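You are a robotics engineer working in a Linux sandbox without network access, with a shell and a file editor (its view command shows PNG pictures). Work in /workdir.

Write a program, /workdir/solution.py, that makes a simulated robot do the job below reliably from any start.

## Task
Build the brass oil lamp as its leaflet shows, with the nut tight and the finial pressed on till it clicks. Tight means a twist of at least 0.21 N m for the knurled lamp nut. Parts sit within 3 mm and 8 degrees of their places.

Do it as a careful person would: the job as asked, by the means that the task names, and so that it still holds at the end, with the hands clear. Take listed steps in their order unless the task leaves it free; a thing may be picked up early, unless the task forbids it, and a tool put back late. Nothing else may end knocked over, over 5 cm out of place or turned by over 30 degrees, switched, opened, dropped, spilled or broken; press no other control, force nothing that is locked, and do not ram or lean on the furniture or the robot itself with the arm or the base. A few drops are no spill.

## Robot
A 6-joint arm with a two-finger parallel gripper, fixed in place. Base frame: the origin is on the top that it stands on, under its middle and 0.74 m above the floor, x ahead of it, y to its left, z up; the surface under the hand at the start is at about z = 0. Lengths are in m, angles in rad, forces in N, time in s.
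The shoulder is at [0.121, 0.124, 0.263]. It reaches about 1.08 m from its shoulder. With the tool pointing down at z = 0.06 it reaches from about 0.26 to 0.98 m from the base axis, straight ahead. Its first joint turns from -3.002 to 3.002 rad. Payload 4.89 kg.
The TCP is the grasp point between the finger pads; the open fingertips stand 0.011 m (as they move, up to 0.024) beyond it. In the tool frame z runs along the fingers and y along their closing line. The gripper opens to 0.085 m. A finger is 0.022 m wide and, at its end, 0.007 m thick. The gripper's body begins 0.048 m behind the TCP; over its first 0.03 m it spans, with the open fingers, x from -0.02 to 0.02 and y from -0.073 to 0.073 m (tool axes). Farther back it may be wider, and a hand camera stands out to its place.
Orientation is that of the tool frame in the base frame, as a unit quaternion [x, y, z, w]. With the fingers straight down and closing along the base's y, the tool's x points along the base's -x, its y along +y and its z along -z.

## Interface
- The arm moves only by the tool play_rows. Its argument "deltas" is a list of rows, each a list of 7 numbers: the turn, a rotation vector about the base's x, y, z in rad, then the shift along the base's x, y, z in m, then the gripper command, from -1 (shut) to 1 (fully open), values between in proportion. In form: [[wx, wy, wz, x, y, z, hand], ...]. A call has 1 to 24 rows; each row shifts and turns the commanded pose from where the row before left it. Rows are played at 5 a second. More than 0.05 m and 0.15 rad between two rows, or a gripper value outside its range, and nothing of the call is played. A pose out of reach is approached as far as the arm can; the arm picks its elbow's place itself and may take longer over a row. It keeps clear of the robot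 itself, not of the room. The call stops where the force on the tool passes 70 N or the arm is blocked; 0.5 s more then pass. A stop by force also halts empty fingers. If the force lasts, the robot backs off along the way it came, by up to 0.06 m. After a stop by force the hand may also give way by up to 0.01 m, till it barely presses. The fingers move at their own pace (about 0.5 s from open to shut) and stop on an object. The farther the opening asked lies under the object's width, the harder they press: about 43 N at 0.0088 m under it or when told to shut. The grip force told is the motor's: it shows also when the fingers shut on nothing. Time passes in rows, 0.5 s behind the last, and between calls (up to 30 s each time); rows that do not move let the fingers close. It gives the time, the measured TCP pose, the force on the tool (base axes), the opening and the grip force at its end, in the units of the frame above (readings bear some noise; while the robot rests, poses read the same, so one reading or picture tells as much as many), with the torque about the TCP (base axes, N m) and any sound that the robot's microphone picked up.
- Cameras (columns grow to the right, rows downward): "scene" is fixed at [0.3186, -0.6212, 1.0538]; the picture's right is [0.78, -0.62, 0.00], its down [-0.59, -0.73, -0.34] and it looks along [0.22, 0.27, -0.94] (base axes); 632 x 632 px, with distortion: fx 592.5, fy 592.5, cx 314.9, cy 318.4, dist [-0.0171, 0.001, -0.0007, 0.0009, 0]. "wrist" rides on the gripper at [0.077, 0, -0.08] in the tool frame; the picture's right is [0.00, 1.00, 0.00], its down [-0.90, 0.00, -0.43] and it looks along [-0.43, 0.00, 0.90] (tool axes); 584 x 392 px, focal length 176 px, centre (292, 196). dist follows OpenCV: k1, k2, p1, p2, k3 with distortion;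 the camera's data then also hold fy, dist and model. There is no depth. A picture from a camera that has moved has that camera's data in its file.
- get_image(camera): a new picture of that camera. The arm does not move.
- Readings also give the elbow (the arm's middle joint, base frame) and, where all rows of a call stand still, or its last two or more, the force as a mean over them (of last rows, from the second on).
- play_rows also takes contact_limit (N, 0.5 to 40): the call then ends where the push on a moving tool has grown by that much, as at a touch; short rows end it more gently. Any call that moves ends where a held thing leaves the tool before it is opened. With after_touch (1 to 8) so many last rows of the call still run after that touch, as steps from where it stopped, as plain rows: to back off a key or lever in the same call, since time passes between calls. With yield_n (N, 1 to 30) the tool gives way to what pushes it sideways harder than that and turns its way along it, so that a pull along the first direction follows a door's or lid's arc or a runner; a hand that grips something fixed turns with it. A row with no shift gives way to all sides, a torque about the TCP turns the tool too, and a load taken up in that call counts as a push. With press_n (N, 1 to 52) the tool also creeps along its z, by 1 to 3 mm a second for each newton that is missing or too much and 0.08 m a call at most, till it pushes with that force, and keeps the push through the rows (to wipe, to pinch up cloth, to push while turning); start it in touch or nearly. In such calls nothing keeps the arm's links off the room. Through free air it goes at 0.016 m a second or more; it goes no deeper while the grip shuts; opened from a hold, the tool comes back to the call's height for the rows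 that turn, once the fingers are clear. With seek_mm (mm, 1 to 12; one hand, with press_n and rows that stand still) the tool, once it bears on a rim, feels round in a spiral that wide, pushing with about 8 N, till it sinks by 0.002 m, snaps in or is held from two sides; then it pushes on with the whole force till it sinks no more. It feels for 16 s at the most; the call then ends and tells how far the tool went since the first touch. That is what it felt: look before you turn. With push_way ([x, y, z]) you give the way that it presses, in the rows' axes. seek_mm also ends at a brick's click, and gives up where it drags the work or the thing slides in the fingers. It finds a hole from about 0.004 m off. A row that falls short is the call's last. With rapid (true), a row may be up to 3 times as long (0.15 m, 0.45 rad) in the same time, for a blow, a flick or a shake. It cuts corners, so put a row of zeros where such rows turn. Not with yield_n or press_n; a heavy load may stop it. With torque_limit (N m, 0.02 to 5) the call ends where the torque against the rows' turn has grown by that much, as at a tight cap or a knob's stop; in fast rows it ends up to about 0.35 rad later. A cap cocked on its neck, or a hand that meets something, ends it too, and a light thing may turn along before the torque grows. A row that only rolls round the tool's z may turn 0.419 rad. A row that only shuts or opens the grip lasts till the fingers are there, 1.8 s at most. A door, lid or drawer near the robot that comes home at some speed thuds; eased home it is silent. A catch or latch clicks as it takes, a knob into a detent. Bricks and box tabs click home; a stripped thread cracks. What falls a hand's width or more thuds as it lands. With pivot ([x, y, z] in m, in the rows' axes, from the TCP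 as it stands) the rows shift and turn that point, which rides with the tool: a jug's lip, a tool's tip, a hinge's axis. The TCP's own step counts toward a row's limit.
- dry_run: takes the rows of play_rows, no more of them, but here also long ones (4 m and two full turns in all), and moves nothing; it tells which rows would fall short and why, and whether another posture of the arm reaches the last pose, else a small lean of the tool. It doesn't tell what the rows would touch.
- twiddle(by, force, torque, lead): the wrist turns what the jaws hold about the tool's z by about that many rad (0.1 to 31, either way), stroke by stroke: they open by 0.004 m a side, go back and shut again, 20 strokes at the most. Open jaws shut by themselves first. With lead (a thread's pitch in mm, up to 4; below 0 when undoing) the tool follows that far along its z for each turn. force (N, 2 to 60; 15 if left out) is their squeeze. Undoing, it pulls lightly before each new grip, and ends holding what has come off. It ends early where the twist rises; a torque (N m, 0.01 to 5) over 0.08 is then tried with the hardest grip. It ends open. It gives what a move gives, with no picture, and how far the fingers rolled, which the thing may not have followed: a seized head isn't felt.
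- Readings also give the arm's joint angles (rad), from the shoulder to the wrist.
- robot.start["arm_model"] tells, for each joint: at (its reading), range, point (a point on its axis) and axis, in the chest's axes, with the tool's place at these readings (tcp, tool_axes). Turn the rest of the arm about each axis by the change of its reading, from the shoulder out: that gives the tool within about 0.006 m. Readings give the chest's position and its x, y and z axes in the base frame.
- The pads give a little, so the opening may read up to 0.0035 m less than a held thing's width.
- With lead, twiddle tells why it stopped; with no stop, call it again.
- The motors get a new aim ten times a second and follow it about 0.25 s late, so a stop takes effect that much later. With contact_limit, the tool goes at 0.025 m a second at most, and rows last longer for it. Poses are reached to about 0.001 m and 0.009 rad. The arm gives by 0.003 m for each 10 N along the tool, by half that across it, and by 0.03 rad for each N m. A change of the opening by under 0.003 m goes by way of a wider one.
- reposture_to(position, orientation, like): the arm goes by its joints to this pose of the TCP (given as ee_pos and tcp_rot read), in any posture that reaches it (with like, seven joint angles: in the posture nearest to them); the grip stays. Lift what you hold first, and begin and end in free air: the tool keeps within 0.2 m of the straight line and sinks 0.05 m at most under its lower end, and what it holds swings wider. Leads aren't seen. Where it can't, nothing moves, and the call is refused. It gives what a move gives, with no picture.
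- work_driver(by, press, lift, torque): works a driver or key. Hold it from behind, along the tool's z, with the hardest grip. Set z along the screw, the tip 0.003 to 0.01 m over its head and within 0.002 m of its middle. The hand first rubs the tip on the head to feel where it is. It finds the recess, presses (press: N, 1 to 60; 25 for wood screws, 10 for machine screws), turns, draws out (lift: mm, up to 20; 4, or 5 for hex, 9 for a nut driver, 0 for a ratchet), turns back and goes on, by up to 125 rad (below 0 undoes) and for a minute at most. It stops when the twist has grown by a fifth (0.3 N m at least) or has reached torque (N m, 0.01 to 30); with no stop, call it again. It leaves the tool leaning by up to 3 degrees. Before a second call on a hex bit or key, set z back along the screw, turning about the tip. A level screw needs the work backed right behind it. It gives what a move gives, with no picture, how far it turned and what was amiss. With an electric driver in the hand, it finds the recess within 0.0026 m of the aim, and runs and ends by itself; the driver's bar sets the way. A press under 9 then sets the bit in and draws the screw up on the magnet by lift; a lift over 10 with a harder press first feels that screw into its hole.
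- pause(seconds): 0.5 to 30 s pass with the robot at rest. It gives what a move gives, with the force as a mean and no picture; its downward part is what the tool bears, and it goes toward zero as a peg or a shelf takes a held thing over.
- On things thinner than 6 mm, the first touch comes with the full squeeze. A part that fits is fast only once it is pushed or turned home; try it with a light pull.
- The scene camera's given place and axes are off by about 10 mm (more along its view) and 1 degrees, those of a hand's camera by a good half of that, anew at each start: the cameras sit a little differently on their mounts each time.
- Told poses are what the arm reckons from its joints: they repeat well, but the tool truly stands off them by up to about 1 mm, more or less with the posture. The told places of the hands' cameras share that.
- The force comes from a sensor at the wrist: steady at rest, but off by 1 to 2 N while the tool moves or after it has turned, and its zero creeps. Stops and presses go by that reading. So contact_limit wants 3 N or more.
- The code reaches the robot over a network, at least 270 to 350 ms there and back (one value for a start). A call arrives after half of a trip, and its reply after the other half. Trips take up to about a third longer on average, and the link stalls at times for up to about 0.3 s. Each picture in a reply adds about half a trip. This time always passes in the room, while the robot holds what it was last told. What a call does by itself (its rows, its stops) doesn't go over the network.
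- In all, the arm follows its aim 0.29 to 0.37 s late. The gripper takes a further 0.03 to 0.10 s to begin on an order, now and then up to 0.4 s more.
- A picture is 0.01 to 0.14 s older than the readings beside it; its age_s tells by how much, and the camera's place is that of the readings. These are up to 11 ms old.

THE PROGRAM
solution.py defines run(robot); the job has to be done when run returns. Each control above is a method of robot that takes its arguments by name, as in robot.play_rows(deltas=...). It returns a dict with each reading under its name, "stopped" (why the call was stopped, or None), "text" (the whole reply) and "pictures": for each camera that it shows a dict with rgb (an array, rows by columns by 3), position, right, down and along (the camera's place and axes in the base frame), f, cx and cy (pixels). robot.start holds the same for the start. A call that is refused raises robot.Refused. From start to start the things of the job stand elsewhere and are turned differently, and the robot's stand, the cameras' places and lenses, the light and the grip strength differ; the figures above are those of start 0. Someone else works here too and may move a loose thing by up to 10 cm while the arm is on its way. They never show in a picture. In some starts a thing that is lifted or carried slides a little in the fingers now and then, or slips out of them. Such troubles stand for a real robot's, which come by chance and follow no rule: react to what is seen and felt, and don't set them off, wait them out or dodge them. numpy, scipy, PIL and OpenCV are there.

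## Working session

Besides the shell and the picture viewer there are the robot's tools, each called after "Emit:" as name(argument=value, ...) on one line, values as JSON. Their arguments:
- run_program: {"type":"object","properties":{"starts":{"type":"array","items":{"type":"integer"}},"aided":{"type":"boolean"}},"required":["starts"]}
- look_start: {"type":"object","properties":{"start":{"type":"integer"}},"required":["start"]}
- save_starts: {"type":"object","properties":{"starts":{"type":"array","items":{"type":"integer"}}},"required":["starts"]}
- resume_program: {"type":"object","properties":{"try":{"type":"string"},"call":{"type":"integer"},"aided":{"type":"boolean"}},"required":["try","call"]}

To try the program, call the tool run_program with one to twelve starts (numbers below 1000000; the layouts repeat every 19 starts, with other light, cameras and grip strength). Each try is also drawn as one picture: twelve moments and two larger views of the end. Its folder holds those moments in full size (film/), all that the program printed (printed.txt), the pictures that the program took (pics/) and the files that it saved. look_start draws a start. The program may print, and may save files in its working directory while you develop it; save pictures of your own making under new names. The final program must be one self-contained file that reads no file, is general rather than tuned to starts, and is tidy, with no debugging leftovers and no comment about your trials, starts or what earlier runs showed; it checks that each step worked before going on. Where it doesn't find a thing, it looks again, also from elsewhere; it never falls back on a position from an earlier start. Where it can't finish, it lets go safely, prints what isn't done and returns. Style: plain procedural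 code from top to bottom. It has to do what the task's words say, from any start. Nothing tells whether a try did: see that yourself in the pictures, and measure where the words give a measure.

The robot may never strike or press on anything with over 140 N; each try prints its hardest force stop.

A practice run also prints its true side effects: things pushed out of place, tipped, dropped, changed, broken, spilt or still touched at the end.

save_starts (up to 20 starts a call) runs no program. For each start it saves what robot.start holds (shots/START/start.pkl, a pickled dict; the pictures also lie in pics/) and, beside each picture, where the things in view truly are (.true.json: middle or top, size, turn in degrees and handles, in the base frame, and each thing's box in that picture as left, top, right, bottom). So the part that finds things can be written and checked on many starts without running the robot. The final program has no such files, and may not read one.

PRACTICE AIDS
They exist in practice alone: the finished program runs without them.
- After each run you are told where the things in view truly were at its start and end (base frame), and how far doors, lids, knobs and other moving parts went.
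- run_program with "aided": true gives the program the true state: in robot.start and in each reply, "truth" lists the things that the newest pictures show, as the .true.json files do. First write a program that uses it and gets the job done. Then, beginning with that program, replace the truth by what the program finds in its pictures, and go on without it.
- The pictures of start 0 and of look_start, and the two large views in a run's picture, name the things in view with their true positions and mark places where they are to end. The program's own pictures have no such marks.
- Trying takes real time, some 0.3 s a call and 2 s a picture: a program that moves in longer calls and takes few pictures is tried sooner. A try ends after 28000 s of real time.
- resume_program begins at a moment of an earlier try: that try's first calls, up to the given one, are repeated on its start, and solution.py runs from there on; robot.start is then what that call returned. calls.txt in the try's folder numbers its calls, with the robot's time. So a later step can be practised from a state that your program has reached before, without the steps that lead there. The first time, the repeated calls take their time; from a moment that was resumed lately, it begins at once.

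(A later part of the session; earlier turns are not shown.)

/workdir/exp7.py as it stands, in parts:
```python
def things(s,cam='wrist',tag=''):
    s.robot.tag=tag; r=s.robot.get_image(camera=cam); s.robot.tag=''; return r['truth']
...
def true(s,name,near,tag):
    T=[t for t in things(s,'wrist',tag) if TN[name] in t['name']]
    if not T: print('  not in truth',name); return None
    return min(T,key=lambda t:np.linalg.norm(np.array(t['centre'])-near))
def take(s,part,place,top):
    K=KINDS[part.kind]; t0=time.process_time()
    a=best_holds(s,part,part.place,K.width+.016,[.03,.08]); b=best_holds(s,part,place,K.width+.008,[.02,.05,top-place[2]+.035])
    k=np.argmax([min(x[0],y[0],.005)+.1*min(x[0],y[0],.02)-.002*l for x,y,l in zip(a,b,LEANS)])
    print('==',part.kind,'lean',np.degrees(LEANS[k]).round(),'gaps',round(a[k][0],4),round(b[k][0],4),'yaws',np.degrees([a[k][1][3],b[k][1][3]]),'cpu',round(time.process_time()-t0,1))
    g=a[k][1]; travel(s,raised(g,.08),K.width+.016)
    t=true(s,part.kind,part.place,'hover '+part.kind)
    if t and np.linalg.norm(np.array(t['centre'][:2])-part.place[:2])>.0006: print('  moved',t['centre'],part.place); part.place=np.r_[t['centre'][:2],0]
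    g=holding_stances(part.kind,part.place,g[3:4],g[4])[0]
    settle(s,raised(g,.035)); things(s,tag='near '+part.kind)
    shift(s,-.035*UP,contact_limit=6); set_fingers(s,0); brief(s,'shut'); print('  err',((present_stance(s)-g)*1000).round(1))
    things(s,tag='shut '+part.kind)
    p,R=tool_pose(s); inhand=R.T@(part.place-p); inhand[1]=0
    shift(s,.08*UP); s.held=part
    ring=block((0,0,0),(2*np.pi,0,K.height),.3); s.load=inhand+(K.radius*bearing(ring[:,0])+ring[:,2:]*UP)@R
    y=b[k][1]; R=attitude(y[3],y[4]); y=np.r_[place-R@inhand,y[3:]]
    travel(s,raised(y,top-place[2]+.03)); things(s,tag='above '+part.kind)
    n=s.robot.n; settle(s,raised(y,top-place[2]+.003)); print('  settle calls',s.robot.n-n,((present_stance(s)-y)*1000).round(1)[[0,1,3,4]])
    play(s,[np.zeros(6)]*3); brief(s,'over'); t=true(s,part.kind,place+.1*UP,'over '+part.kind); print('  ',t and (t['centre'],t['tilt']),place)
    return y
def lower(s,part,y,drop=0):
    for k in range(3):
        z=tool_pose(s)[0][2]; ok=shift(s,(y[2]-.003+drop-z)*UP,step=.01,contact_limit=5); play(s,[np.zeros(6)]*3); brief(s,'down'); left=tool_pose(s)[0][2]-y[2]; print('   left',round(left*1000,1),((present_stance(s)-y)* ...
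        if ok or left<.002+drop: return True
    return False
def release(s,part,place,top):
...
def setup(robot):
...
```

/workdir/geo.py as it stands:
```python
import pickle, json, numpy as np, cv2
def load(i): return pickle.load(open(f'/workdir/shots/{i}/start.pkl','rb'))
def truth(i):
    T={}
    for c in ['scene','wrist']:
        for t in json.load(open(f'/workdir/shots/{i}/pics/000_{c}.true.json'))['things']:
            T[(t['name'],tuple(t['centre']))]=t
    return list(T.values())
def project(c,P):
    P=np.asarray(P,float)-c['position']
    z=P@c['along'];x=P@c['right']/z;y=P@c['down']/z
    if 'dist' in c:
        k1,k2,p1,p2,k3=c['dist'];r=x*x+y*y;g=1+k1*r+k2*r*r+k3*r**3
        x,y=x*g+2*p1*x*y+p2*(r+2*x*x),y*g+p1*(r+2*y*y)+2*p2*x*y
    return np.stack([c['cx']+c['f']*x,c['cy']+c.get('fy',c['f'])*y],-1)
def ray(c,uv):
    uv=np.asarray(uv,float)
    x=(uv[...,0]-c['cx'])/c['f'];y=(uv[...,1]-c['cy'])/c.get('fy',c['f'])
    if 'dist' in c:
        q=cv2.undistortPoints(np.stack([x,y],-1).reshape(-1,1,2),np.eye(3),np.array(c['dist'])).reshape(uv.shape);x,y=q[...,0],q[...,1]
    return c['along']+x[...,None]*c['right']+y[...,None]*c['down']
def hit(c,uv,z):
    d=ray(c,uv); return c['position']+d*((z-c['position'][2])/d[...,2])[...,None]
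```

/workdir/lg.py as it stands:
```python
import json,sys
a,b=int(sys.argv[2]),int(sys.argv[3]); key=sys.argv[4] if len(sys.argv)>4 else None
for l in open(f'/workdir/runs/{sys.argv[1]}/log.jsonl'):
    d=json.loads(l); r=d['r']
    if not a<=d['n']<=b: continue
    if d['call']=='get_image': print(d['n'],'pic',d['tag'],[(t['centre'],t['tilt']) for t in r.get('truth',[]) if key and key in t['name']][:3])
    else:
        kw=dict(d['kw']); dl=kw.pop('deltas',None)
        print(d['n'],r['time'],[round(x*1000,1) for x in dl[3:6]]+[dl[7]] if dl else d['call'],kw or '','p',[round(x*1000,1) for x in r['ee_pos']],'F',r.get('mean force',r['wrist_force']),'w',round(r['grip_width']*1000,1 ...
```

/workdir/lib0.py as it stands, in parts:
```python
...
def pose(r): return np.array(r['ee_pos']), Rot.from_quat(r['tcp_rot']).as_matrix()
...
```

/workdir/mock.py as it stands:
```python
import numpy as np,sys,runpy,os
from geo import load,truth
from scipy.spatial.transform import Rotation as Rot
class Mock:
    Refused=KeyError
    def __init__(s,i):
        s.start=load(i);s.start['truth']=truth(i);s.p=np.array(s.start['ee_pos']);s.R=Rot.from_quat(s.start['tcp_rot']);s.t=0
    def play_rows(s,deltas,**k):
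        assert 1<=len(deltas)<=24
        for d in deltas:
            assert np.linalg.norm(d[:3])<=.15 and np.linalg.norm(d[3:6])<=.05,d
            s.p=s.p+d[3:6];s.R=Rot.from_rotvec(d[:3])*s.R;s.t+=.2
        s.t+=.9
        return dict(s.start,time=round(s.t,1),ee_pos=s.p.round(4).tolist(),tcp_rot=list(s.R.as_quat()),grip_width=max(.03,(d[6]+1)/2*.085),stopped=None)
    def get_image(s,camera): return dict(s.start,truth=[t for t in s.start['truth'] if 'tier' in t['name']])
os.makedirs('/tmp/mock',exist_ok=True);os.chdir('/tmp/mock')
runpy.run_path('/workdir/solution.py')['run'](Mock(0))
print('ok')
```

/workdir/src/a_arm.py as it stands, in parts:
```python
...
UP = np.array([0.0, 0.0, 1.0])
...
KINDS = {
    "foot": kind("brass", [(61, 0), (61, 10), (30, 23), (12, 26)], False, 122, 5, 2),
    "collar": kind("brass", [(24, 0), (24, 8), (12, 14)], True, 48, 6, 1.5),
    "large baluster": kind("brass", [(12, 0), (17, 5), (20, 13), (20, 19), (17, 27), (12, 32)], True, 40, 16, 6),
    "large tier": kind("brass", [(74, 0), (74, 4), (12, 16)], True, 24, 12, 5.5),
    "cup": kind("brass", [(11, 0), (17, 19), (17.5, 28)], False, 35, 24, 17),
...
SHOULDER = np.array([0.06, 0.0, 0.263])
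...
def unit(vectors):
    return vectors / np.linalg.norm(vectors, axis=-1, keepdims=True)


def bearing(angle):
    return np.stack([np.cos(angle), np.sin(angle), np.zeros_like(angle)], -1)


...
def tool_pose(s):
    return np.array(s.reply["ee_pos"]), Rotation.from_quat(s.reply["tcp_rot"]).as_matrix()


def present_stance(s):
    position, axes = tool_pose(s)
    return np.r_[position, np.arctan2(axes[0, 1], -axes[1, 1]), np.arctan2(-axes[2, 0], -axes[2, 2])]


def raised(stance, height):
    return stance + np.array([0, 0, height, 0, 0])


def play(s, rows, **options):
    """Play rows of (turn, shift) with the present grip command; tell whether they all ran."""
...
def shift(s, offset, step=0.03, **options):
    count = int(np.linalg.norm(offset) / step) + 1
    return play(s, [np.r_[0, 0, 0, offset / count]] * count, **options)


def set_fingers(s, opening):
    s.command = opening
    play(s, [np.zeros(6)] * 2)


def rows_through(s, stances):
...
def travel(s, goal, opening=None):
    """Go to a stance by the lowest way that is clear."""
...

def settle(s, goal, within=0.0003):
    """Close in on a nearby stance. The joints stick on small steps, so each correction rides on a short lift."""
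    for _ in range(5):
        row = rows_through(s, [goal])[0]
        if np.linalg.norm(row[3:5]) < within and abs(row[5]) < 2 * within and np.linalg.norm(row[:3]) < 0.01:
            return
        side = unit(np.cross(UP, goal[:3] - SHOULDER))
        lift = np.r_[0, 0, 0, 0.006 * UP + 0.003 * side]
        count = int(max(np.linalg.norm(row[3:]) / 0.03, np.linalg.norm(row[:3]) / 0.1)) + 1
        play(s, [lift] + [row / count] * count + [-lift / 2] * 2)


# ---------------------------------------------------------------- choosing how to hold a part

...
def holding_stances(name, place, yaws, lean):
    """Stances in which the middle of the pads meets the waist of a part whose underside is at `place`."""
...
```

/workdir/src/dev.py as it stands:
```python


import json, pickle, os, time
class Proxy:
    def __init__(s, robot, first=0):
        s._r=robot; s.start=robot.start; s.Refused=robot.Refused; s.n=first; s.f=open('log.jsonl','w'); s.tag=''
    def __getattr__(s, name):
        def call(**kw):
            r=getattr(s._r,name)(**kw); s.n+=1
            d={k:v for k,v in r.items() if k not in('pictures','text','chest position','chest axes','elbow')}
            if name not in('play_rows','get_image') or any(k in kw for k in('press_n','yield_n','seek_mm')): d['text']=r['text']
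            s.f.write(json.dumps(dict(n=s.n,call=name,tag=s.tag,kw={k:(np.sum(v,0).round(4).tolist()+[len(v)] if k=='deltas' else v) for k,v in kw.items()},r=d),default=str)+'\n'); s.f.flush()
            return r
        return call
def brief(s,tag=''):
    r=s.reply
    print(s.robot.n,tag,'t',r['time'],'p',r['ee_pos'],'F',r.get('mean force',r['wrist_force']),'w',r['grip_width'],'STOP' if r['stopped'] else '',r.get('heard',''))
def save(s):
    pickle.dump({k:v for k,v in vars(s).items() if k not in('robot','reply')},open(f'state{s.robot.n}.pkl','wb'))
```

View /workdir/v/a.png

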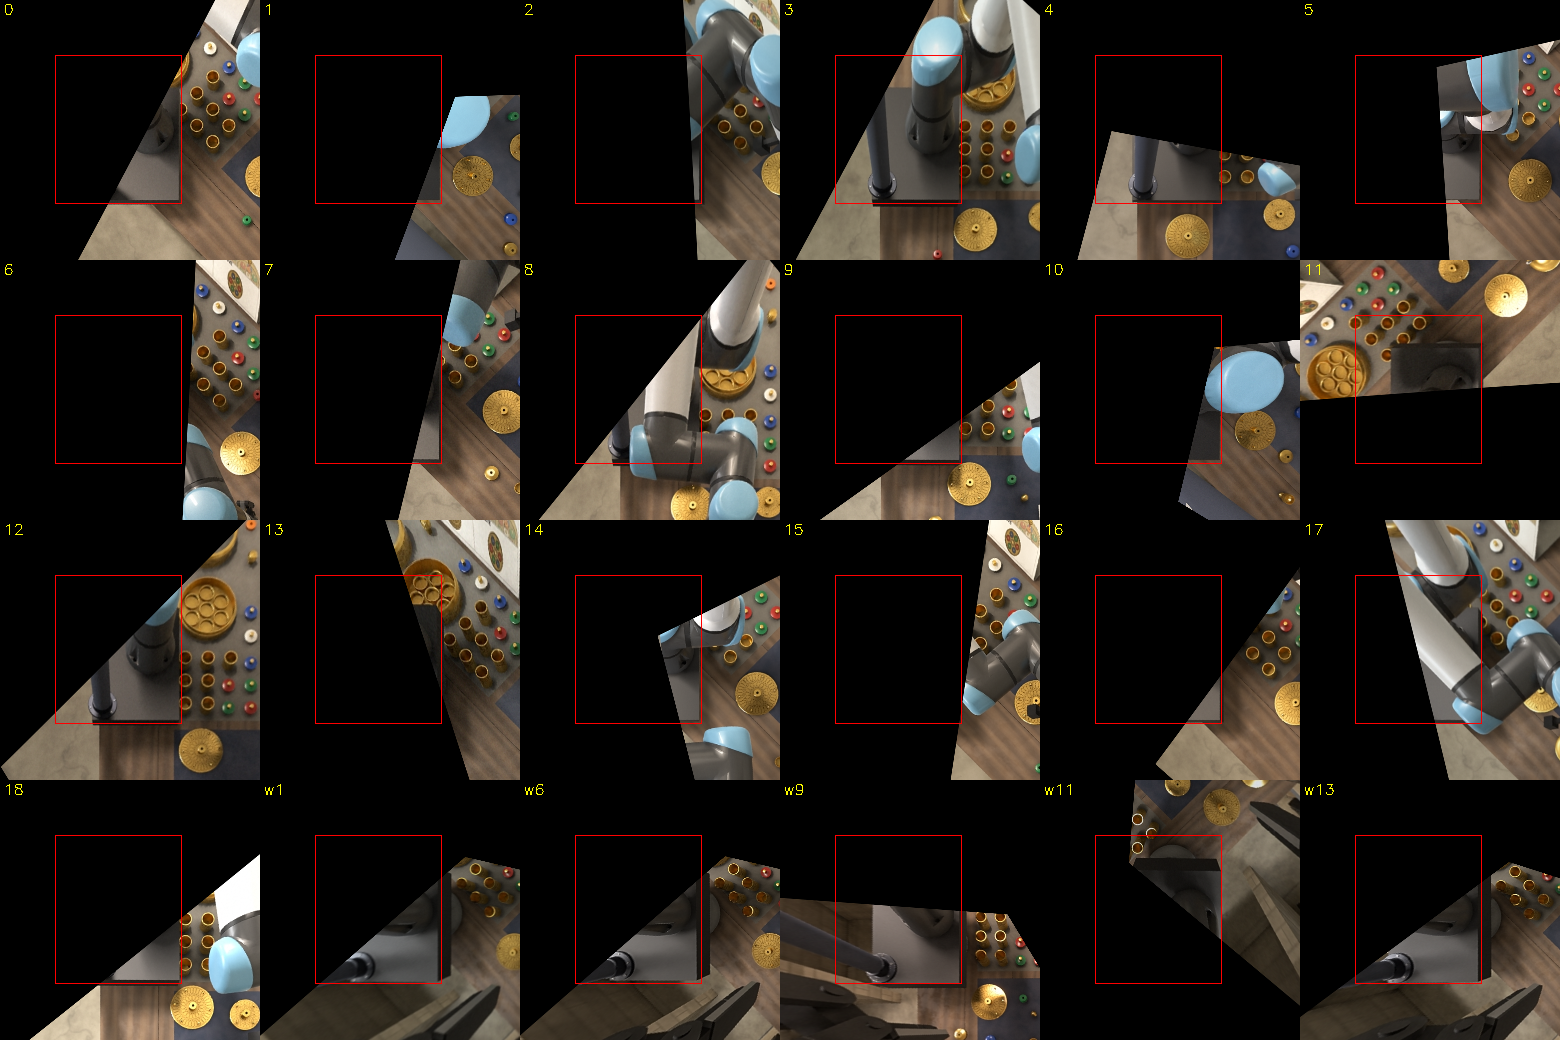

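```bash
cd /workdir; ls runs/009_start0 runs/009_start0/pics; head -12 runs/009_start0/calls.txt
```

```text
runs/009_start0:
calls.txt
film
film.png
log.jsonl
pics
printed.txt
solution.py
state27.pkl

runs/009_start0/pics:
000_scene.json
000_scene.png
000_wrist.json
000_wrist.png
002_wrist.json
002_wrist.png
010_wrist.json
010_wrist.png
014_wrist.json
014_wrist.png
018_wrist.json
018_wrist.png
026_wrist.json
026_wrist.png
1 3.1 s play_rows
2 3.4 s get_image
3 5.5 s play_rows
4 7.2 s play_rows
5 8.9 s play_rows
6 10.6 s play_rows
7 12.3 s play_rows
8 12.6 s get_image
9 15.1 s play_rows
10 17.2 s play_rows
11 17.5 s get_image
12 19.1 s play_rows
```

```bash
cd /workdir; cat > rl.py <<'E'
import json,os,numpy as np
from PIL import Image
def log(run): return [json.loads(l) for l in open(f'/workdir/runs/{run}/log.jsonl')]
def pics(run):
    """list of dict(n,tag,cam,file,truth,reply)"""
    d=f'/workdir/runs/{run}/pics/'; F=sorted([f for f in os.listdir(d) if f.endswith('.png') and not f.startswith('000')],key=lambda f:int(f.split('_')[0]))
    out=[];last=None
    for e in log(run):
        if e['call']=='get_image': out.append(dict(n=e['n'],tag=e['tag'],cam=e['kw']['camera'],truth=e['r'].get('truth'),reply=last))
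        else: last=e['r']
    F=F[len(F)-len(out):] if len(F)>=len(out) else F
    for o,f in zip(out,F): o['file']=d+f
    return [o for o in out if 'file' in o]
def pic(o):
    c=json.load(open(o['file'][:-4]+'.json')); c={k:np.array(v) if isinstance(v,list) else v for k,v in c.items()}
    c['rgb']=np.array(Image.open(o['file']).convert('RGB')); return c
def sheet(ims,name='a',W=1600):
    c=min(len(ims),max(1,W//ims[0].shape[1])); ims=list(ims)
    while len(ims)%c: ims.append(ims[0]*0)
    Image.fromarray(np.vstack([np.hstack(ims[k:k+c]) for k in range(0,len(ims),c)])).save(f'/workdir/v/{name}.png')
E
cat > show.py <<'E'
import sys,cv2
from rl import *
x0,y0,x1,y1,k=map(float,sys.argv[2].split(','));x0,y0,x1,y1=map(int,(x0,y0,x1,y1))
ims=[]
for o in pics(sys.argv[1]):
    if o['cam']=='wrist' and any((a.isdigit() and int(a)==o['n']) or (not a.isdigit() and o['tag'].startswith(a)) or (a[0].isdigit() and '-' in a and int(a.split('-')[0])<=o['n']<=int(a.split('-')[1])) for a in sys.argv[3:]):
        im=cv2.resize(pic(o)['rgb'][y0:y1,x0:x1],None,fx=k,fy=k,interpolation=cv2.INTER_CUBIC);cv2.putText(im,f"{o['n']} {o['tag']}",(3,14),0,.45,(255,255,0));ims.append(im)
sheet(ims)
E
python show.py 009_start0 212,130,372,290,2.5 8 11 14 21
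```

```text
(no output)
```

View /workdir/v/a.png

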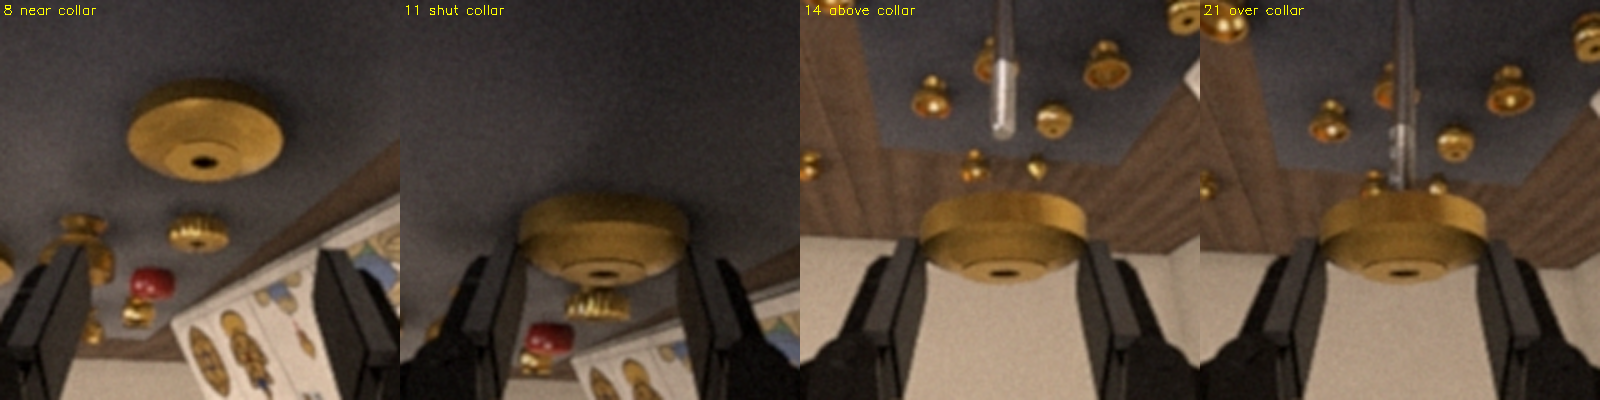

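```bash
cd /workdir; cat > exp8.py <<'E'
def T(s,*names):
    t=s.robot.get_image(camera='wrist')['truth']
    print('    ',[(x['centre'],x['tilt']) for n in names for x in t if n in x['name']])
def run(robot):
    s=SimpleNamespace(robot=Proxy(robot),reply=robot.start,command=0)
    g=present_stance(s)
    def tr(tag,rows,off=(0,0,0),**kw):
        shift(s,.015*UP)
        play(s,rows_through(s,[g+np.r_[off,0,0]])); brief(s,'-- '+tag); T(s,'collar')
        try: play(s,rows,**kw)
        except robot.Refused as e: print('refused',e); return
        brief(s,'   done'); print('    ',((present_stance(s)-g)*1000).round(1),[l for l in s.reply['text'].split('\n') if l.split(':')[0] not in('time','ee_pos','tcp_rot','wrist_force','wrist_torque','grip_width','finger_force','joint angles','elbow','chest position','chest axes',"joints allow a turn about the tool's z of",'mean force')]); T(s,'collar','foot')
    dn=[np.r_[0,0,0,0,0,-.002]]*9
    tr('yield2',dn,yield_n=2)
    tr('yield2+cl',dn,yield_n=2,contact_limit=12)
    tr('seek',[np.zeros(6)]*2,press_n=8,seek_mm=5,push_way=[0,0,-1])
    shift(s,.05*UP)
    tr('cl15',dn,contact_limit=15)
    tr('press+yield',[np.zeros(6)]*5,press_n=5,yield_n=2,push_way=[0,0,-1])
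E
cat src/a_arm.py src/dev.py exp8.py > solution.py
```

```text
(no output)
```

Emit:
resume_program(try="009_start0", call=20, aided=true)

```text
start 0: the program crashed; ended at 70 s after 18 calls; force stops 0; side effects: lamp collar is still touched; picture: runs/010_start0/film.png
truly, at the start (base frame, m): lamp foot middle [0.617, -0.26, 0.1], turned -45.0 degrees; wide brass collar middle [0.591, -0.046, 0.007], turned 96.0 degrees; large baluster middle [0.85, -0.374, 0.016], turned 67.0 degrees; large lamp tier middle [0.435, -0.095, 0.008], turned -42.0 degrees; oil cup middle [0.808, -0.295, 0.014], turned 137.0 degrees; oil cup middle [0.757, -0.676, 0.014], turned -58.0 degrees; oil cup middle [0.613, -0.413, 0.014], turned 125.0 degrees; oil cup middle [0.489, -0.37, 0.014], turned 88.0 degrees; oil cup middle [0.633, -0.578, 0.014], turned -145.0 degrees; oil cup middle [0.751, -0.45, 0.014], turned -72.0 degrees; red enamel bead middle [0.729, -0.162, 0.009], turned -81.0 degrees; small baluster middle [0.792, -0.222, 0.012], turned 155.0 degrees; small lamp tier middle [0.517, 0.095, 0.008], turned -35.0 degrees; oil cup middle [0.637, -0.141, 0.014], turned -5.0 degrees; oil cup middle [0.746, -0.367, 0.014], turned -115.0 degrees; oil cup middle [0.882, -0.507, 0.014], turned -158.0 degrees
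truly, at the end (base frame, m): lamp foot middle [0.616, -0.26, 0.1], turned -46.0 degrees; wide brass collar middle [0.616, -0.255, 0.263], turned 71.0 degrees; large baluster middle [0.85, -0.374, 0.016], turned 67.0 degrees; large lamp tier middle [0.435, -0.095, 0.008], turned -42.0 degrees; oil cup middle [0.808, -0.295, 0.014], turned 137.0 degrees; oil cup middle [0.757, -0.676, 0.014], turned -58.0 degrees; oil cup middle [0.613, -0.413, 0.014], turned 125.0 degrees; oil cup middle [0.489, -0.37, 0.014], turned 88.0 degrees; oil cup middle [0.633, -0.578, 0.014], turned -145.0 degrees; oil cup middle [0.751, -0.45, 0.014], turned -72.0 degrees; red enamel bead middle [0.729, -0.162, 0.009], turned -81.0 degrees; small baluster middle [0.792, -0.222, 0.012], turned 155.0 degrees; small lamp tier middle [0.517, 0.095, 0.008], turned -35.0 degrees; oil cup middle [0.637, -0.141, 0.014], turned -5.0 degrees; oil cup middle [0.746, -0.367, 0.014], turned -115.0 degrees; oil cup middle [0.882, -0.507, 0.014], turned -158.0 degrees
2 -- yield2 t 35.7 p [0.6137, -0.2577, 0.2295] F [0.5, 0.3, -1.7] w 0.0451  
     [([0.62, -0.262, 0.21], 2)]
4    done t 39.0 p [0.6136, -0.2581, 0.2191] F [-3.0, 1.7, 13.6] w 0.0444  
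     [  0.3  -0.7 -11.4   9.2  12.8] []
     [([0.619, -0.262, 0.201], 34), ([0.617, -0.26, 0.1], 0)]
7 -- yield2+cl t 41.6 p [0.6137, -0.2565, 0.2301] F [0.3, -0.3, -2.3] w 0.0444  
     [([0.619, -0.261, 0.212], 35)]
9    done t 44.9 p [0.6135, -0.2578, 0.2192] F [-0.3, -0.3, 0.8] w 0.0444 STOP 
     [  0.2  -0.4 -11.3   0.2  17.8] ["stopped in row 9: the force on the tool changed by as much as was asked; the commanded pose now lies on the row's line, as far along as the tool got"]
     [([0.619, -0.262, 0.201], 34), ([0.617, -0.26, 0.1], 0)]
12 -- seek t 47.5 p [0.6132, -0.2574, 0.2303] F [-0.3, 0.1, -1.1] w 0.0444  
     [([0.618, -0.262, 0.212], 35)]
14    done t 66.5 p [0.6114, -0.2543, 0.2204] F [0.02, 0.02, 5.98] w 0.0444  
     [ -1.9   3.1 -10.1  -1.8  13.8] ['the tool went since the first touch: [-0.0024, 0.0039, 0.0008]']
     [([0.617, -0.258, 0.202], 34), ([0.615, -0.258, 0.101], 1)]
Traceback (most recent call last):
  File "solution.py", line 341, in run
    tr('cl15',dn,contact_limit=15)
    ~~^^^^^^^^^^^^^^^^^^^^^^^^^^^^
  File "solution.py", line 332, in tr
    play(s,rows_through(s,[g+np.r_[off,0,0]])); brief(s,'-- '+tag); T(s,'collar')
    ~~~~^^^^^^^^^^^^^^^^^^^^^^^^^^^^^^^^^^^^^^
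  File "solution.py", line 179, in play
    s.reply = s.robot.play_rows(deltas=rows[first:first + 24], **options)
              ~~~~~~~~~~~~~~~~~^^^^^^^^^^^^^^^^^^^^^^^^^^^^^^^^^^^^^^^^^^
  File "solution.py", line 313, in call
    r=getattr(s._r,name)(**kw); s.n+=1
Refused: row 1 steps farther than a row can; nothing moved
```

```bash
cd /workdir
python - <<'E'
s=open('exp7.py').read()
s=s[:s.index('def run(robot)')]+'''
def run(robot):
    s=setup(robot); Z=np.zeros(6)
    get=lambda n:[p for p in s.parts if p.kind==n and p.place[2]==0][0]
    for name,lean,yaw,variants in (('collar',36,150,[(0,0,0),(1,0,0),(1,.0015,0),(1,.0015,.003),(2,.0015,0)]),('large baluster',39,247,[(0,0,0),(1,0,0),(1,0,.003)]),('blue disc',0,142,[(0,0,0),(1,0,0)])):
        part=get(name);K=KINDS[name]; Y=np.radians([yaw]); L=np.radians(lean)
        travel(s,raised(holding_stances(name,part.place,Y,L)[0],.08),K.width+.016)
        for mode,dz,dx in variants:
            t=true(s,name,part.place,'hover'); part.place=np.r_[t['centre'][:2],0] if t else part.place
            g=holding_stances(name,part.place-dx*bearing(Y[0])+dz*UP,Y,L)[0]
            play(s,rows_through(s,[raised(g,.04),raised(g,.02),g])); play(s,[Z]); p0=tool_pose(s)[0]; things(s,tag='before')
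            if mode==1: set_fingers(s,K.width+.003); set_fingers(s,K.width-.003)
            if mode==2:
                play(s,[Z]); s.reply=s.robot.play_rows(deltas=[[0]*6+[2*w/.085-1] for w in np.linspace(K.width+.012,K.width-.01,8)])
            set_fingers(s,0); t=true(s,name,part.place,'after')
            print(name,mode,dz,dx,'err0',((p0-g[:3])*1e3).round(1),'move',((tool_pose(s)[0]-p0)*1e3).round(1),s.reply['mean force'],s.reply['grip_width'],part.place,t and (t['centre'],t['tilt']))
            set_fingers(s,K.width+.016); shift(s,.08*UP)
    g=holding_stances('collar',s.rod+.21*UP,np.radians([142]),np.radians(36))[0]; travel(s,g)
    side=unit(np.cross(UP,g[:3]-SHOULDER)); rad=np.cross(side,UP)
    def row(v): return np.r_[0,0,0,v]
    def path(*P): 
        P=[np.zeros(3)]+list(P)+[np.zeros(3)]; return [row(b-a) for a,b in zip(P,P[1:])]
    d=unit(UP+.6*side); e=unit(UP+.6*side+.7*rad)
    circ=[a*(np.cos(t)*UP+np.sin(t)*rad+.6*np.cos(t+.7)*side) for t,a in zip(np.arange(14)*1.1,np.linspace(.003,.0003,14))]
    for tag,rows in (('up6',path(.007*d,.0035*d)),('e10',path(.01*e,.005*e)),('e10slow',path(.01*e,.006*e,.004*e,.002*e,.001*e)),('e25',path(.025*e)),('spiral',path(*circ)),('osc',path(*[a*e*.001 for a in (4,4,-3,-3,2,2,-1.5,-1.5,1,1,-.5,-.5)]))):
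        E=[]
        for k in range(6):
            v=s.random.normal(size=3)*.004; play(s,[row(v),Z,row(-v),Z]+rows); E.append((tool_pose(s)[0]-g[:3])*1e3)
        print(tag,np.mean(E,0).round(2),np.std(E,0).round(2))
    for v in (rad,side):
      for k in range(16):
        play(s,[row(v*.0003*(1 if k<8 else -1))]); print(round((tool_pose(s)[0]-g[:3])@v*1e3,1),end=' ')
      print()
'''
open('exp9.py','w').write(s)
E
cat src/a_arm.py src/dev.py exp9.py > solution.py; sed -i "s/stopped=None)/stopped=None,**{'mean force':[0,0,0]})/" mock.py; python mock.py | tail -3
```

```text
0.3 0.6 0.9 1.2 1.5 1.8 2.1 2.4 2.1 1.8 1.5 1.2 0.9 0.6 0.3 -0.0 
0.3 0.6 0.8 1.1 1.5 1.8 2.0 2.4 2.0 1.8 1.5 1.1 0.8 0.6 0.3 -0.1 
ok
```

Emit:
run_program(starts=[0], aided=true)

```text
start 0: the program ran to its end; ended at 276 s after 168 calls; force stops 0; side effects: none; picture: runs/011_start0/film.png
truly, at the start (base frame, m): lamp foot middle [0.617, -0.26, 0.1], turned -45.0 degrees; wide brass collar middle [0.591, -0.046, 0.007], turned 96.0 degrees; large baluster middle [0.85, -0.374, 0.016], turned 67.0 degrees; large lamp tier middle [0.435, -0.095, 0.008], turned -42.0 degrees; oil cup middle [0.808, -0.295, 0.014], turned 137.0 degrees; oil cup middle [0.757, -0.676, 0.014], turned -58.0 degrees; oil cup middle [0.613, -0.413, 0.014], turned 125.0 degrees; oil cup middle [0.489, -0.37, 0.014], turned 88.0 degrees; oil cup middle [0.633, -0.578, 0.014], turned -145.0 degrees; oil cup middle [0.751, -0.45, 0.014], turned -72.0 degrees; red enamel bead middle [0.729, -0.162, 0.009], turned -81.0 degrees; small baluster middle [0.792, -0.222, 0.012], turned 155.0 degrees; small lamp tier middle [0.517, 0.095, 0.008], turned -35.0 degrees; oil cup middle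 [0.637, -0.141, 0.014], turned -5.0 degrees; oil cup middle [0.746, -0.367, 0.014], turned -115.0 degrees; oil cup middle [0.882, -0.507, 0.014], turned -158.0 degrees
truly, at the end (base frame, m): lamp foot middle [0.617, -0.26, 0.1], turned -45.0 degrees; wide brass collar middle [0.594, -0.046, 0.007], turned 86.0 degrees; large baluster middle [0.85, -0.373, 0.016], turned 68.0 degrees; large lamp tier middle [0.435, -0.095, 0.008], turned -42.0 degrees; oil cup middle [0.808, -0.295, 0.014], turned 137.0 degrees; oil cup middle [0.757, -0.676, 0.014], turned -58.0 degrees; oil cup middle [0.613, -0.413, 0.014], turned 125.0 degrees; oil cup middle [0.489, -0.37, 0.014], turned 88.0 degrees; oil cup middle [0.633, -0.578, 0.014], turned -145.0 degrees; oil cup middle [0.751, -0.45, 0.014], turned -72.0 degrees; red enamel bead middle [0.729, -0.162, 0.009], turned -81.0 degrees; small baluster middle [0.792, -0.222, 0.012], turned 155.0 degrees; small lamp tier middle [0.517, 0.095, 0.008], turned -35.0 degrees; oil cup middle [0.637, -0.141, 0.014], turned -5.0 degrees; oil cup middle [0.746, -0.367, 0.014], turned -115.0 degrees; oil cup middle [0.882, -0.507, 0.014], turned -158.0 degrees
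collar 0 0 0 err0 [0.2 0.1 0.3] move [0.  0.2 1. ] [-0.7, -2.31, 0.65] 0.0456 [ 0.591 -0.046  0.   ] ([0.593, -0.046, 0.007], 0)
collar 1 0 0 err0 [-0.4 -0.3 -0.1] move [-0.2  0.1  0.3] [-0.33, -2.57, -1.29] 0.0449 [ 0.593 -0.046  0.   ] ([0.593, -0.046, 0.007], 0)
collar 1 0.0015 0 err0 [-0.1  0.2 -0.3] move [-0.1  0.   0.1] [-0.24, -2.78, -0.8] 0.0449 [ 0.593 -0.046  0.   ] ([0.593, -0.046, 0.007], 0)
collar 1 0.0015 0.003 err0 [-0.4  1.   0.1] move [-0.1  0.1  0.1] [-0.35, -2.37, -1.21] 0.0449 [ 0.593 -0.046  0.   ] ([0.594, -0.046, 0.007], 0)
collar 2 0.0015 0 err0 [ 0.9 -0.3  0.5] move [-0.4 -0.3  0.1] [-0.27, -2.12, -0.72] 0.0449 [ 0.594 -0.046  0.   ] ([0.594, -0.046, 0.007], 0)
large baluster 0 0 0 err0 [-0.8  0.1  0.2] move [0.4 0.5 0.2] [0.79, -0.82, -0.22] 0.0401 [ 0.85  -0.374  0.   ] ([0.85, -0.373, 0.016], 0)
large baluster 1 0 0 err0 [0.2 0.  0.5] move [-0.1 -0.1  0. ] [0.89, -0.42, 0.35] 0.0401 [ 0.85  -0.373  0.   ] ([0.85, -0.373, 0.016], 0)
large baluster 1 0 0.003 err0 [0.  0.1 0.2] move [ 0.  -0.1  0. ] [1.06, -0.63, 0.04] 0.0396 [ 0.85  -0.373  0.   ] ([0.85, -0.373, 0.016], 0)
  not in truth blue disc
  not in truth blue disc
blue disc 0 0 0 err0 [-0.3 -0.3  0.1] move [0.1 0.  0.1] [-0.01, -0.13, -0.58] 0.0389 [ 0.5426 -0.1633  0.    ] None
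  not in truth blue disc
  not in truth blue disc
blue disc 1 0 0 err0 [ 0.4 -0.3 -0.3] move [ 0.   0.  -0.1] [-0.02, -0.46, -0.21] 0.0389 [ 0.5426 -0.1633  0.    ] None
up6 [ 0.29  0.39 -0.24] [0.23 0.34 0.17]
e10 [-0.4   0.46 -0.27] [0.24 0.12 0.22]
e10slow [-0.9   0.14  0.16] [0.29 0.4  0.31]
e25 [-1.55  0.14  0.16] [0.21 0.27 0.28]
spiral [-0.9  -1.29  0.98] [0.29 0.49 0.29]
osc [-1.11 -1.96  0.58] [0.22 0.37 0.09]
-0.6 0.4 0.3 0.3 1.3 1.2 1.2 2.6 1.3 1.4 1.4 1.4 0.3 0.4 0.4 -0.8 
-2.2 -2.2 -2.2 -1.0 -1.0 -1.0 0.1 0.1 0.1 0.1 -0.9 -1.0 -1.0 -1.9 -1.8 -1.8
```

```bash
cd /workdir
python - <<'E'
s=open('src/a_arm.py').read()
a=s.index('def settle(');b=s.index('# ---------------------------------------------------------------- choosing')
s=s[:a]+'''def settle(s, goal, within=0.0004):
    """Close in on a nearby stance. The arm ignores tiny steps, so each correction rides on a short lift."""
    for gain in (1, 1, 0.7, 0.6, 0.5):
        row = rows_through(s, [goal])[0]
        if np.linalg.norm(row[3:5]) < within and abs(row[5]) < 0.001 and np.linalg.norm(row[:3]) < 0.012:
            return
        lift = np.r_[0, 0, 0, 0.008 * UP]
        count = int(max(np.linalg.norm(row[3:]) / 0.03, np.linalg.norm(row[:3]) / 0.1)) + 1
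        play(s, [(gain * row + lift) / count] * count + [np.zeros(6), -lift])


'''+s[b:]
s=s.replace("True, 48, 6, 1.5)","True, 48, 6, 2.5)")
open('src/a_arm.py','w').write(s)
s=open('exp7.py').read()
s=s.replace("shift(s,-.035*UP,contact_limit=6); set_fingers(s,0);","shift(s,g[:3]-tool_pose(s)[0],contact_limit=6); things(s,tag='before '+part.kind); set_fingers(s,K.width+.003); set_fingers(s,0);")
s=s.replace("    things(s,tag='shut '+part.kind)\n","    t=true(s,part.kind,part.place,'shut '+part.kind)\n    if t: print('  shifted',np.array(t['centre'][:2])-part.place[:2]); part.place=np.r_[t['centre'][:2],0]\n")
s=s.replace("    return y\n","""    if t and np.linalg.norm(t['centre'][:2]-place[:2])>.0009:
        y=np.r_[present_stance(s)[:2]+place[:2]-t['centre'][:2],y[2:]]; settle(s,raised(y,top-place[2]+.003)); t=true(s,part.kind,place+.1*UP,'over2 '+part.kind); print('  fix',t['centre'])
    return y
""")
s=s.replace("ok=shift(s,(y[2]-.003+drop-z)*UP,step=.01,contact_limit=5)","ok=shift(s,(y[2]-.003+drop-z)*UP,step=.01,contact_limit=4+k)")
s=s.replace("        if ok or left<.002+drop: return True","        if ok or left<.002+drop: return True\n        t=true(s,part.kind,y[:3],'stuck'); print('   ',t and (t['centre'],t['tilt']))")
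s=s.replace("brief(s,'shut'); print('  err',((present_stance(s)-g)*1000).round(1))","brief(s,'shut')")
s=s.replace("n=s.robot.n; settle(s,raised(y,top-place[2]+.003)); print('  settle calls',s.robot.n-n,((present_stance(s)-y)*1000).round(1)[[0,1,3,4]])","n=s.robot.n; settle(s,raised(y,top-place[2]+.003)); print('  settle',s.robot.n-n,((present_stance(s)-y)*1000).round(1)[:2])")
s=s.replace("def brief","def brief")
open('exp7.py','w').write(s)
E
cat src/a_arm.py src/dev.py exp7.py > solution.py; python mock.py | tail -1
```

```text
ok
```

Emit:
run_program(starts=[0], aided=true)

```text
start 0: the program crashed; ended at 584 s after 397 calls; force stops 1, the hardest at 74 N; side effects: none; picture: runs/012_start0/film.png
truly, at the start (base frame, m): lamp foot middle [0.617, -0.26, 0.1], turned -45.0 degrees; wide brass collar middle [0.591, -0.046, 0.007], turned 96.0 degrees; large baluster middle [0.85, -0.374, 0.016], turned 67.0 degrees; large lamp tier middle [0.435, -0.095, 0.008], turned -42.0 degrees; oil cup middle [0.808, -0.295, 0.014], turned 137.0 degrees; oil cup middle [0.757, -0.676, 0.014], turned -58.0 degrees; oil cup middle [0.613, -0.413, 0.014], turned 125.0 degrees; oil cup middle [0.489, -0.37, 0.014], turned 88.0 degrees; oil cup middle [0.633, -0.578, 0.014], turned -145.0 degrees; oil cup middle [0.751, -0.45, 0.014], turned -72.0 degrees; red enamel bead middle [0.729, -0.162, 0.009], turned -81.0 degrees; small baluster middle [0.792, -0.222, 0.012], turned 155.0 degrees; small lamp tier middle [0.517, 0.095, 0.008], turned -35.0 degrees; oil cup middle [0.637, -0.141, 0.014], turned -5.0 degrees; oil cup middle [0.746, -0.367, 0.014], turned -115.0 degrees; oil cup middle [0.882, -0.507, 0.014], turned -158.0 degrees
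truly, at the end (base frame, m): lamp foot middle [0.612, -0.252, 0.1], turned -49.0 degrees; large lamp tier middle [0.612, -0.251, 0.08], turned 10.0 degrees; oil cup middle [0.572, -0.245, 0.147], turned 142.0 degrees; oil cup middle [0.606, -0.29, 0.147], turned 108.0 degrees; oil cup middle [0.617, -0.287, 0.091], turned -118.0 degrees; small lamp tier middle [0.612, -0.251, 0.137], turned -53.0 degrees; oil cup middle [0.617, -0.212, 0.147], turned -26.0 degrees; oil cup middle [0.566, -0.29, 0.09], turned -159.0 degrees; oil cup middle [0.528, -0.518, 0.014], turned 69.0 degrees; green enamel bead middle [0.367, -0.246, 0.009], turned 105.0 degrees; pointed finial middle [0.928, -0.445, 0.017], turned -40.0 degrees; lamp leaflet middle [0.821, -0.026, 0.133], turned -50.0 degrees
] F [-0.11, 0.46, -0.04] w 0.0355  
   left -0.1 [-1.   0.1]
326 open t 490.8 p [0.5805, -0.2501, 0.1738] F [0.21, 0.36, -0.64] w 0.0432  
   ([0.579, -0.249, 0.147], 0, 134.0)
   tier [0.617, -0.26, 0.137] -61.0 0
== cup lean 0.0 gaps 0.0117 0.009 yaws [105.  75.] cpu 0.6
337 shut t 505.0 p [0.6364, -0.1407, 0.041] F [-0.21, -0.02, 0.53] w 0.0343  
  shifted [-0.001  0.   ]
  settle 1 [0.2 0.2]
343 over t 513.2 p [0.6273, -0.2232, 0.1867] F [-0.53, 0.41, -0.59] w 0.0343  
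   ([0.627, -0.223, 0.16], 0) [ 0.62707422 -0.22347206  0.133     ]
346 down t 516.8 p [0.6277, -0.2231, 0.1778] F [0.16, 0.91, -0.68] w 0.0343  
   left 3.8 [0.6 0.3]
    ([0.627, -0.223, 0.151], 0)
349 down t 520.3 p [0.6273, -0.2227, 0.1734] F [1.22, 2.33, 1.7] w 0.0343  
   left -0.6 [0.2 0.7]
351 open t 522.2 p [0.6273, -0.2227, 0.1724] F [0.4, 0.54, 0.86] w 0.0432  
   ([0.627, -0.223, 0.147], 0, -34.0)
   tier [0.616, -0.261, 0.137] -61.0 0
== cup lean 0.0 gaps 0.0341 0.009 yaws [90.  97.5] cpu 0.8
364 shut t 540.5 p [0.4893, -0.3703, 0.0403] F [0.69, -0.31, 0.66] w 0.0343  
  shifted [0. 0.]
  settle 1 [-0.3 -0.1]
370 over t 548.5 p [0.6059, -0.297, 0.1854] F [0.35, -0.17, -0.75] w 0.0341  
   ([0.605, -0.297, 0.159], 0) [ 0.60612578 -0.29652794  0.133     ]
  fix [0.607, -0.296, 0.158]
375 down t 554.1 p [0.6071, -0.2975, 0.1772] F [-0.99, -2.35, -0.5] w 0.0341  
   left 3.9 [ 0.1 -1. ]
    ([0.607, -0.297, 0.151], 0)
378 down t 557.5 p [0.6072, -0.2975, 0.174] F [-1.4, -3.1, 0.74] w 0.0341  
   left 0.7 [ 0.2 -1. ]
380 open t 559.9 p [0.6068, -0.2974, 0.174] F [0.21, -0.37, -0.07] w 0.0432  
   ([0.606, -0.297, 0.147], 0, 97.0)
   tier [0.617, -0.259, 0.137] -60.0 0
== cup lean 0.0 gaps 0.0244 0.0085 yaws [120.  157.5] cpu 0.6
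  moved [0.617, -0.32, 0.09] [ 0.528 -0.519  0.   ]
395 shut t 582.1 p [0.6205, -0.3299, 0.0934] F [-2.53, -13.75, 11.52] w 0.0  
  shifted [0.    0.031]
Traceback (most recent call last):
  File "solution.py", line 388, in run
    y=take(s,cup,pl,z+PIN_TOP)
  File "solution.py", line 347, in take
    travel(s,raised(y,top-place[2]+.03)); things(s,tag='above '+part.kind)
    ~~~~~~^^^^^^^^^^^^^^^^^^^^^^^^^^^^^^
  File "solution.py", line 257, in travel
    raise Trouble("no clear way for the arm")
<run_path>.Trouble: no clear way for the arm
```

```bash
cd /workdir; grep -v -E "shifted|open t|shut t" runs/012_start0/printed.txt | sed -e 's/ p \[[^]]*\]//' | head -130; ls runs/012_start0/*.pkl | xargs -n1 basename | tr '\n' ' '
```

```text
== collar lean 39.0 gaps 0.0155 0.0037 yaws [150.  142.5] cpu 0.7
  settle 3 [0.1 0.2]
17 over t 25.9 F [0.28, 0.62, -1.59] w 0.0451  
   ([0.618, -0.259, 0.21], 3) [ 0.6166 -0.26    0.026 ]
  fix [0.616, -0.26, 0.21]
23 down t 39.9 F [-0.4, 0.22, 0.14] w 0.0449  
   left 1.1 [ 0.7 -0.2]
   ([0.617, -0.26, 0.033], 0, 81.0)
== large baluster lean 39.0 gaps 0.022 0.007 yaws [247.5 142.5] cpu 0.6
  settle 1 [ 0.1 -0. ]
41 over t 68.7 F [-1.08, -2.32, -3.69] w 0.0401  
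   ([0.617, -0.26, 0.218], 1) [ 0.6166 -0.26    0.04  ]
44 down t 78.4 F [-0.33, -0.98, -1.86] w 0.0401  
   left 1.2 [-0.   0.4]
   ([0.616, -0.26, 0.056], 0, -37.0)
== large tier lean 36.0 gaps 0.0325 0.0056 yaws [ 97.5 142.5] cpu 0.4
  settle 1 [-0.2  0.1]
62 over t 103.7 F [0.78, 0.55, -3.34] w 0.0259  
   ([0.616, -0.26, 0.212], 0) [ 0.6166 -0.26    0.072 ]
65 down t 112.1 F [-0.73, 0.03, -2.85] w 0.0259  
   left 0.2 [0.2 0. ]
   ([0.617, -0.26, 0.08], 0, 3.0)
== cup lean 12.0 gaps 0.048 0.009 yaws [135.  142.5] cpu 0.4
  settle 1 [ 0.1 -0. ]
88 over t 148.9 F [0.02, -0.18, -0.38] w 0.0355  
   ([0.565, -0.234, 0.102], 0) [ 0.56492162 -0.23366855  0.076     ]
91 down t 152.6 F [0.19, -0.23, -1.24] w 0.0355  
   left 1.6 [ 0.2 -0. ]
   ([0.564, -0.233, 0.09], 0, -49.0)
   tier [0.617, -0.26, 0.08] 3.0 0
== cup lean 12.0 gaps 0.0302 0.0083 yaws [157.5 150. ] cpu 0.5
  settle 5 [-0.2 -0.2]
114 over t 187.3 F [-0.08, 0.6, -0.18] w 0.0353  
   ([0.568, -0.291, 0.102], 0) [ 0.56795711 -0.29158906  0.076     ]
117 down t 190.9 F [-1.97, -1.98, -0.54] w 0.0353  
   left 2.7 [-0.5 -0.6]
    ([0.567, -0.292, 0.092], 0)
120 down t 194.0 F [-3.59, -2.81, 2.1] w 0.0353  
   left -2.1 [-0.8 -0.6]
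   ([0.567, -0.291, 0.09], 0, -166.0)
   tier [0.617, -0.26, 0.08] 2.0 0
== cup lean 0.0 gaps 0.0379 0.009 yaws [135.  142.5] cpu 0.7
  settle 3 [ 0.3 -0.2]
141 over t 225.3 F [-0.02, -0.4, 0.37] w 0.0355  
   ([0.615, -0.202, 0.102], 1) [ 0.61457583 -0.20203533  0.076     ]
144 down t 228.9 F [0.31, 0.22, -0.76] w 0.0353  
   left 4.2 [0.9 0.1]
    ([0.615, -0.202, 0.094], 2)
147 down t 232.4 F [-0.13, 1.11, 0.66] w 0.0353  
   left -1.6 [0.7 0.6]
   ([0.614, -0.201, 0.09], 0, -67.0)
   tier [0.617, -0.261, 0.08] 2.0 0
== cup lean 0.0 gaps 0.0451 0.009 yaws [127.5 135. ] cpu 0.6
  settle 2 [ 0.  -0.3]
167 over t 260.6 F [0.59, 0.19, -0.65] w 0.036  
   ([0.619, -0.318, 0.102], 0) [ 0.61862417 -0.31796467  0.076     ]
170 down t 264.2 F [0.55, -3.1, -0.62] w 0.036  
   left 2.5 [ 0.1 -0.4]
    ([0.619, -0.319, 0.092], 0)
173 down t 267.3 F [-0.31, -4.26, 2.82] w 0.036  
   left -1.7 [-0.1 -0.8]
   ([0.619, -0.319, 0.09], 0, -139.0)
   tier [0.617, -0.26, 0.08] 2.0 0
== cup lean 0.0 gaps 0.031 0.0083 yaws [150.  157.5] cpu 0.7
  settle 1 [-0.   0.1]
192 over t 291.1 F [0.19, -0.15, -0.79] w 0.0355  
   ([0.666, -0.229, 0.102], 0) [ 0.66578679 -0.22926468  0.076     ]
195 down t 294.8 F [1.23, 1.99, -0.47] w 0.0355  
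   left 1.8 [ 0.6 -0.3]
   ([0.667, -0.23, 0.09], 0, 146.0)
   tier [0.616, -0.26, 0.08] 1.0 0
== cup lean 0.0 gaps 0.0265 0.009 yaws [135. 120.] cpu 0.5
  settle 1 [-0.2 -0.1]
214 over t 318.3 F [-0.21, 0.39, -0.29] w 0.0343  
   ([0.667, -0.288, 0.102], 1) [ 0.66732794 -0.28811896  0.076     ]
217 down t 322.0 F [2.11, -2.09, -0.34] w 0.0343  
   left 2.1 [ 0.8 -0.5]
    ([0.668, -0.289, 0.092], 1)
220 down t 325.1 F [2.63, -1.75, 3.18] w 0.0343  
   left -1.3 [ 0.8 -0.5]
   ([0.668, -0.289, 0.09], 0, -131.0)
   tier [0.616, -0.26, 0.08] 1.0 0
== red bead lean 36.0 gaps 0.0094 0.0057 yaws [127.5 142.5] cpu 0.6
  settle 5 [-0.2 -0.2]
247 over t 364.1 F [0.43, 0.36, -0.23] w 0.0295  
   ([0.616, -0.26, 0.211], 0) [ 0.6166 -0.26    0.088 ]
250 down t 371.9 F [0.44, -0.36, 0.67] w 0.0295  
   left 0.1 [ 0.5 -0.5]
   ([0.616, -0.26, 0.097], 0, -62.0)
== small baluster lean 24.0 gaps 0.0284 0.0059 yaws [270.  142.5] cpu 0.8
  settle 1 [-0.1 -0.3]
269 over t 404.7 F [-2.03, -2.46, -2.7] w 0.0259  
   ([0.616, -0.26, 0.214], 4) [ 0.6166 -0.26    0.105 ]
272 down t 408.1 F [1.89, -1.55, -0.67] w 0.0259  
   left 94.5 [ 0.5 -0.5]
    ([0.616, -0.26, 0.211], 4)
275 down t 415.1 F [2.0, -1.92, 0.58] w 0.0259  
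   left 1.5 [ 0.6 -0.2]
   ([0.616, -0.26, 0.117], 0, 29.0)
== small tier lean 0.0 gaps 0.0339 0.007 yaws [172.5 142.5] cpu 0.5
  settle 1 [0.  0.4]
294 over t 443.0 F [-0.91, 0.63, -2.65] w 0.024  
   ([0.616, -0.259, 0.212], 1) [ 0.6166 -0.26    0.129 ]
  fix [0.617, -0.261, 0.212]
299 down t 451.2 F [-0.14, 0.74, 0.74] w 0.024  
   left -0.4 [-0.   0.1]
   ([0.617, -0.26, 0.137], 0, -61.0)
== cup lean 0.0 gaps 0.0236 0.009 yaws [135.  142.5] cpu 0.5
  settle 1 [-0.2  0. ]
321 over t 485.1 F [-0.48, -0.52, 0.18] w 0.0355  
   ([0.58, -0.25, 0.159], 0) [ 0.58007206 -0.24952578  0.133     ]
324 down t 488.8 F [-0.11, 0.46, -0.04] w 0.0355  
   left -0.1 [-1.   0.1]
   ([0.579, -0.249, 0.147], 0, 134.0)
   tier [0.617, -0.26, 0.137] -61.0 0
== cup lean 0.0 gaps 0.0117 0.009 yaws [105.  75.] cpu 0.6
  settle 1 [0.2 0.2]
343 over t 513.2 F [-0.53, 0.41, -0.59] w 0.0343  
   ([0.627, -0.223, 0.16], 0) [ 0.62707422 -0.22347206  0.133     ]
346 down t 516.8 F [0.16, 0.91, -0.68] w 0.0343  
   left 3.8 [0.6 0.3]
    ([0.627, -0.223, 0.151], 0)
349 down t 520.3 F [1.22, 2.33, 1.7] w 0.0343  
   left -0.6 [0.2 0.7]
   ([0.627, -0.223, 0.147], 0, -34.0)
   tier [0.616, -0.261, 0.137] -61.0 0
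== cup lean 0.0 gaps 0.0341 0.009 yaws [90.  97.5] cpu 0.8
  settle 1 [-0.3 -0.1]
370 over t 548.5 F [0.35, -0.17, -0.75] w 0.0341  
   ([0.605, -0.297, 0.159], 0) [ 0.60612578 -0.29652794  0.133     ]
state124.pkl state151.pkl state177.pkl state199.pkl state224.pkl state254.pkl state27.pkl state279.pkl state303.pkl state328.pkl state353.pkl state382.pkl state48.pkl state69.pkl state95.pkl 
```

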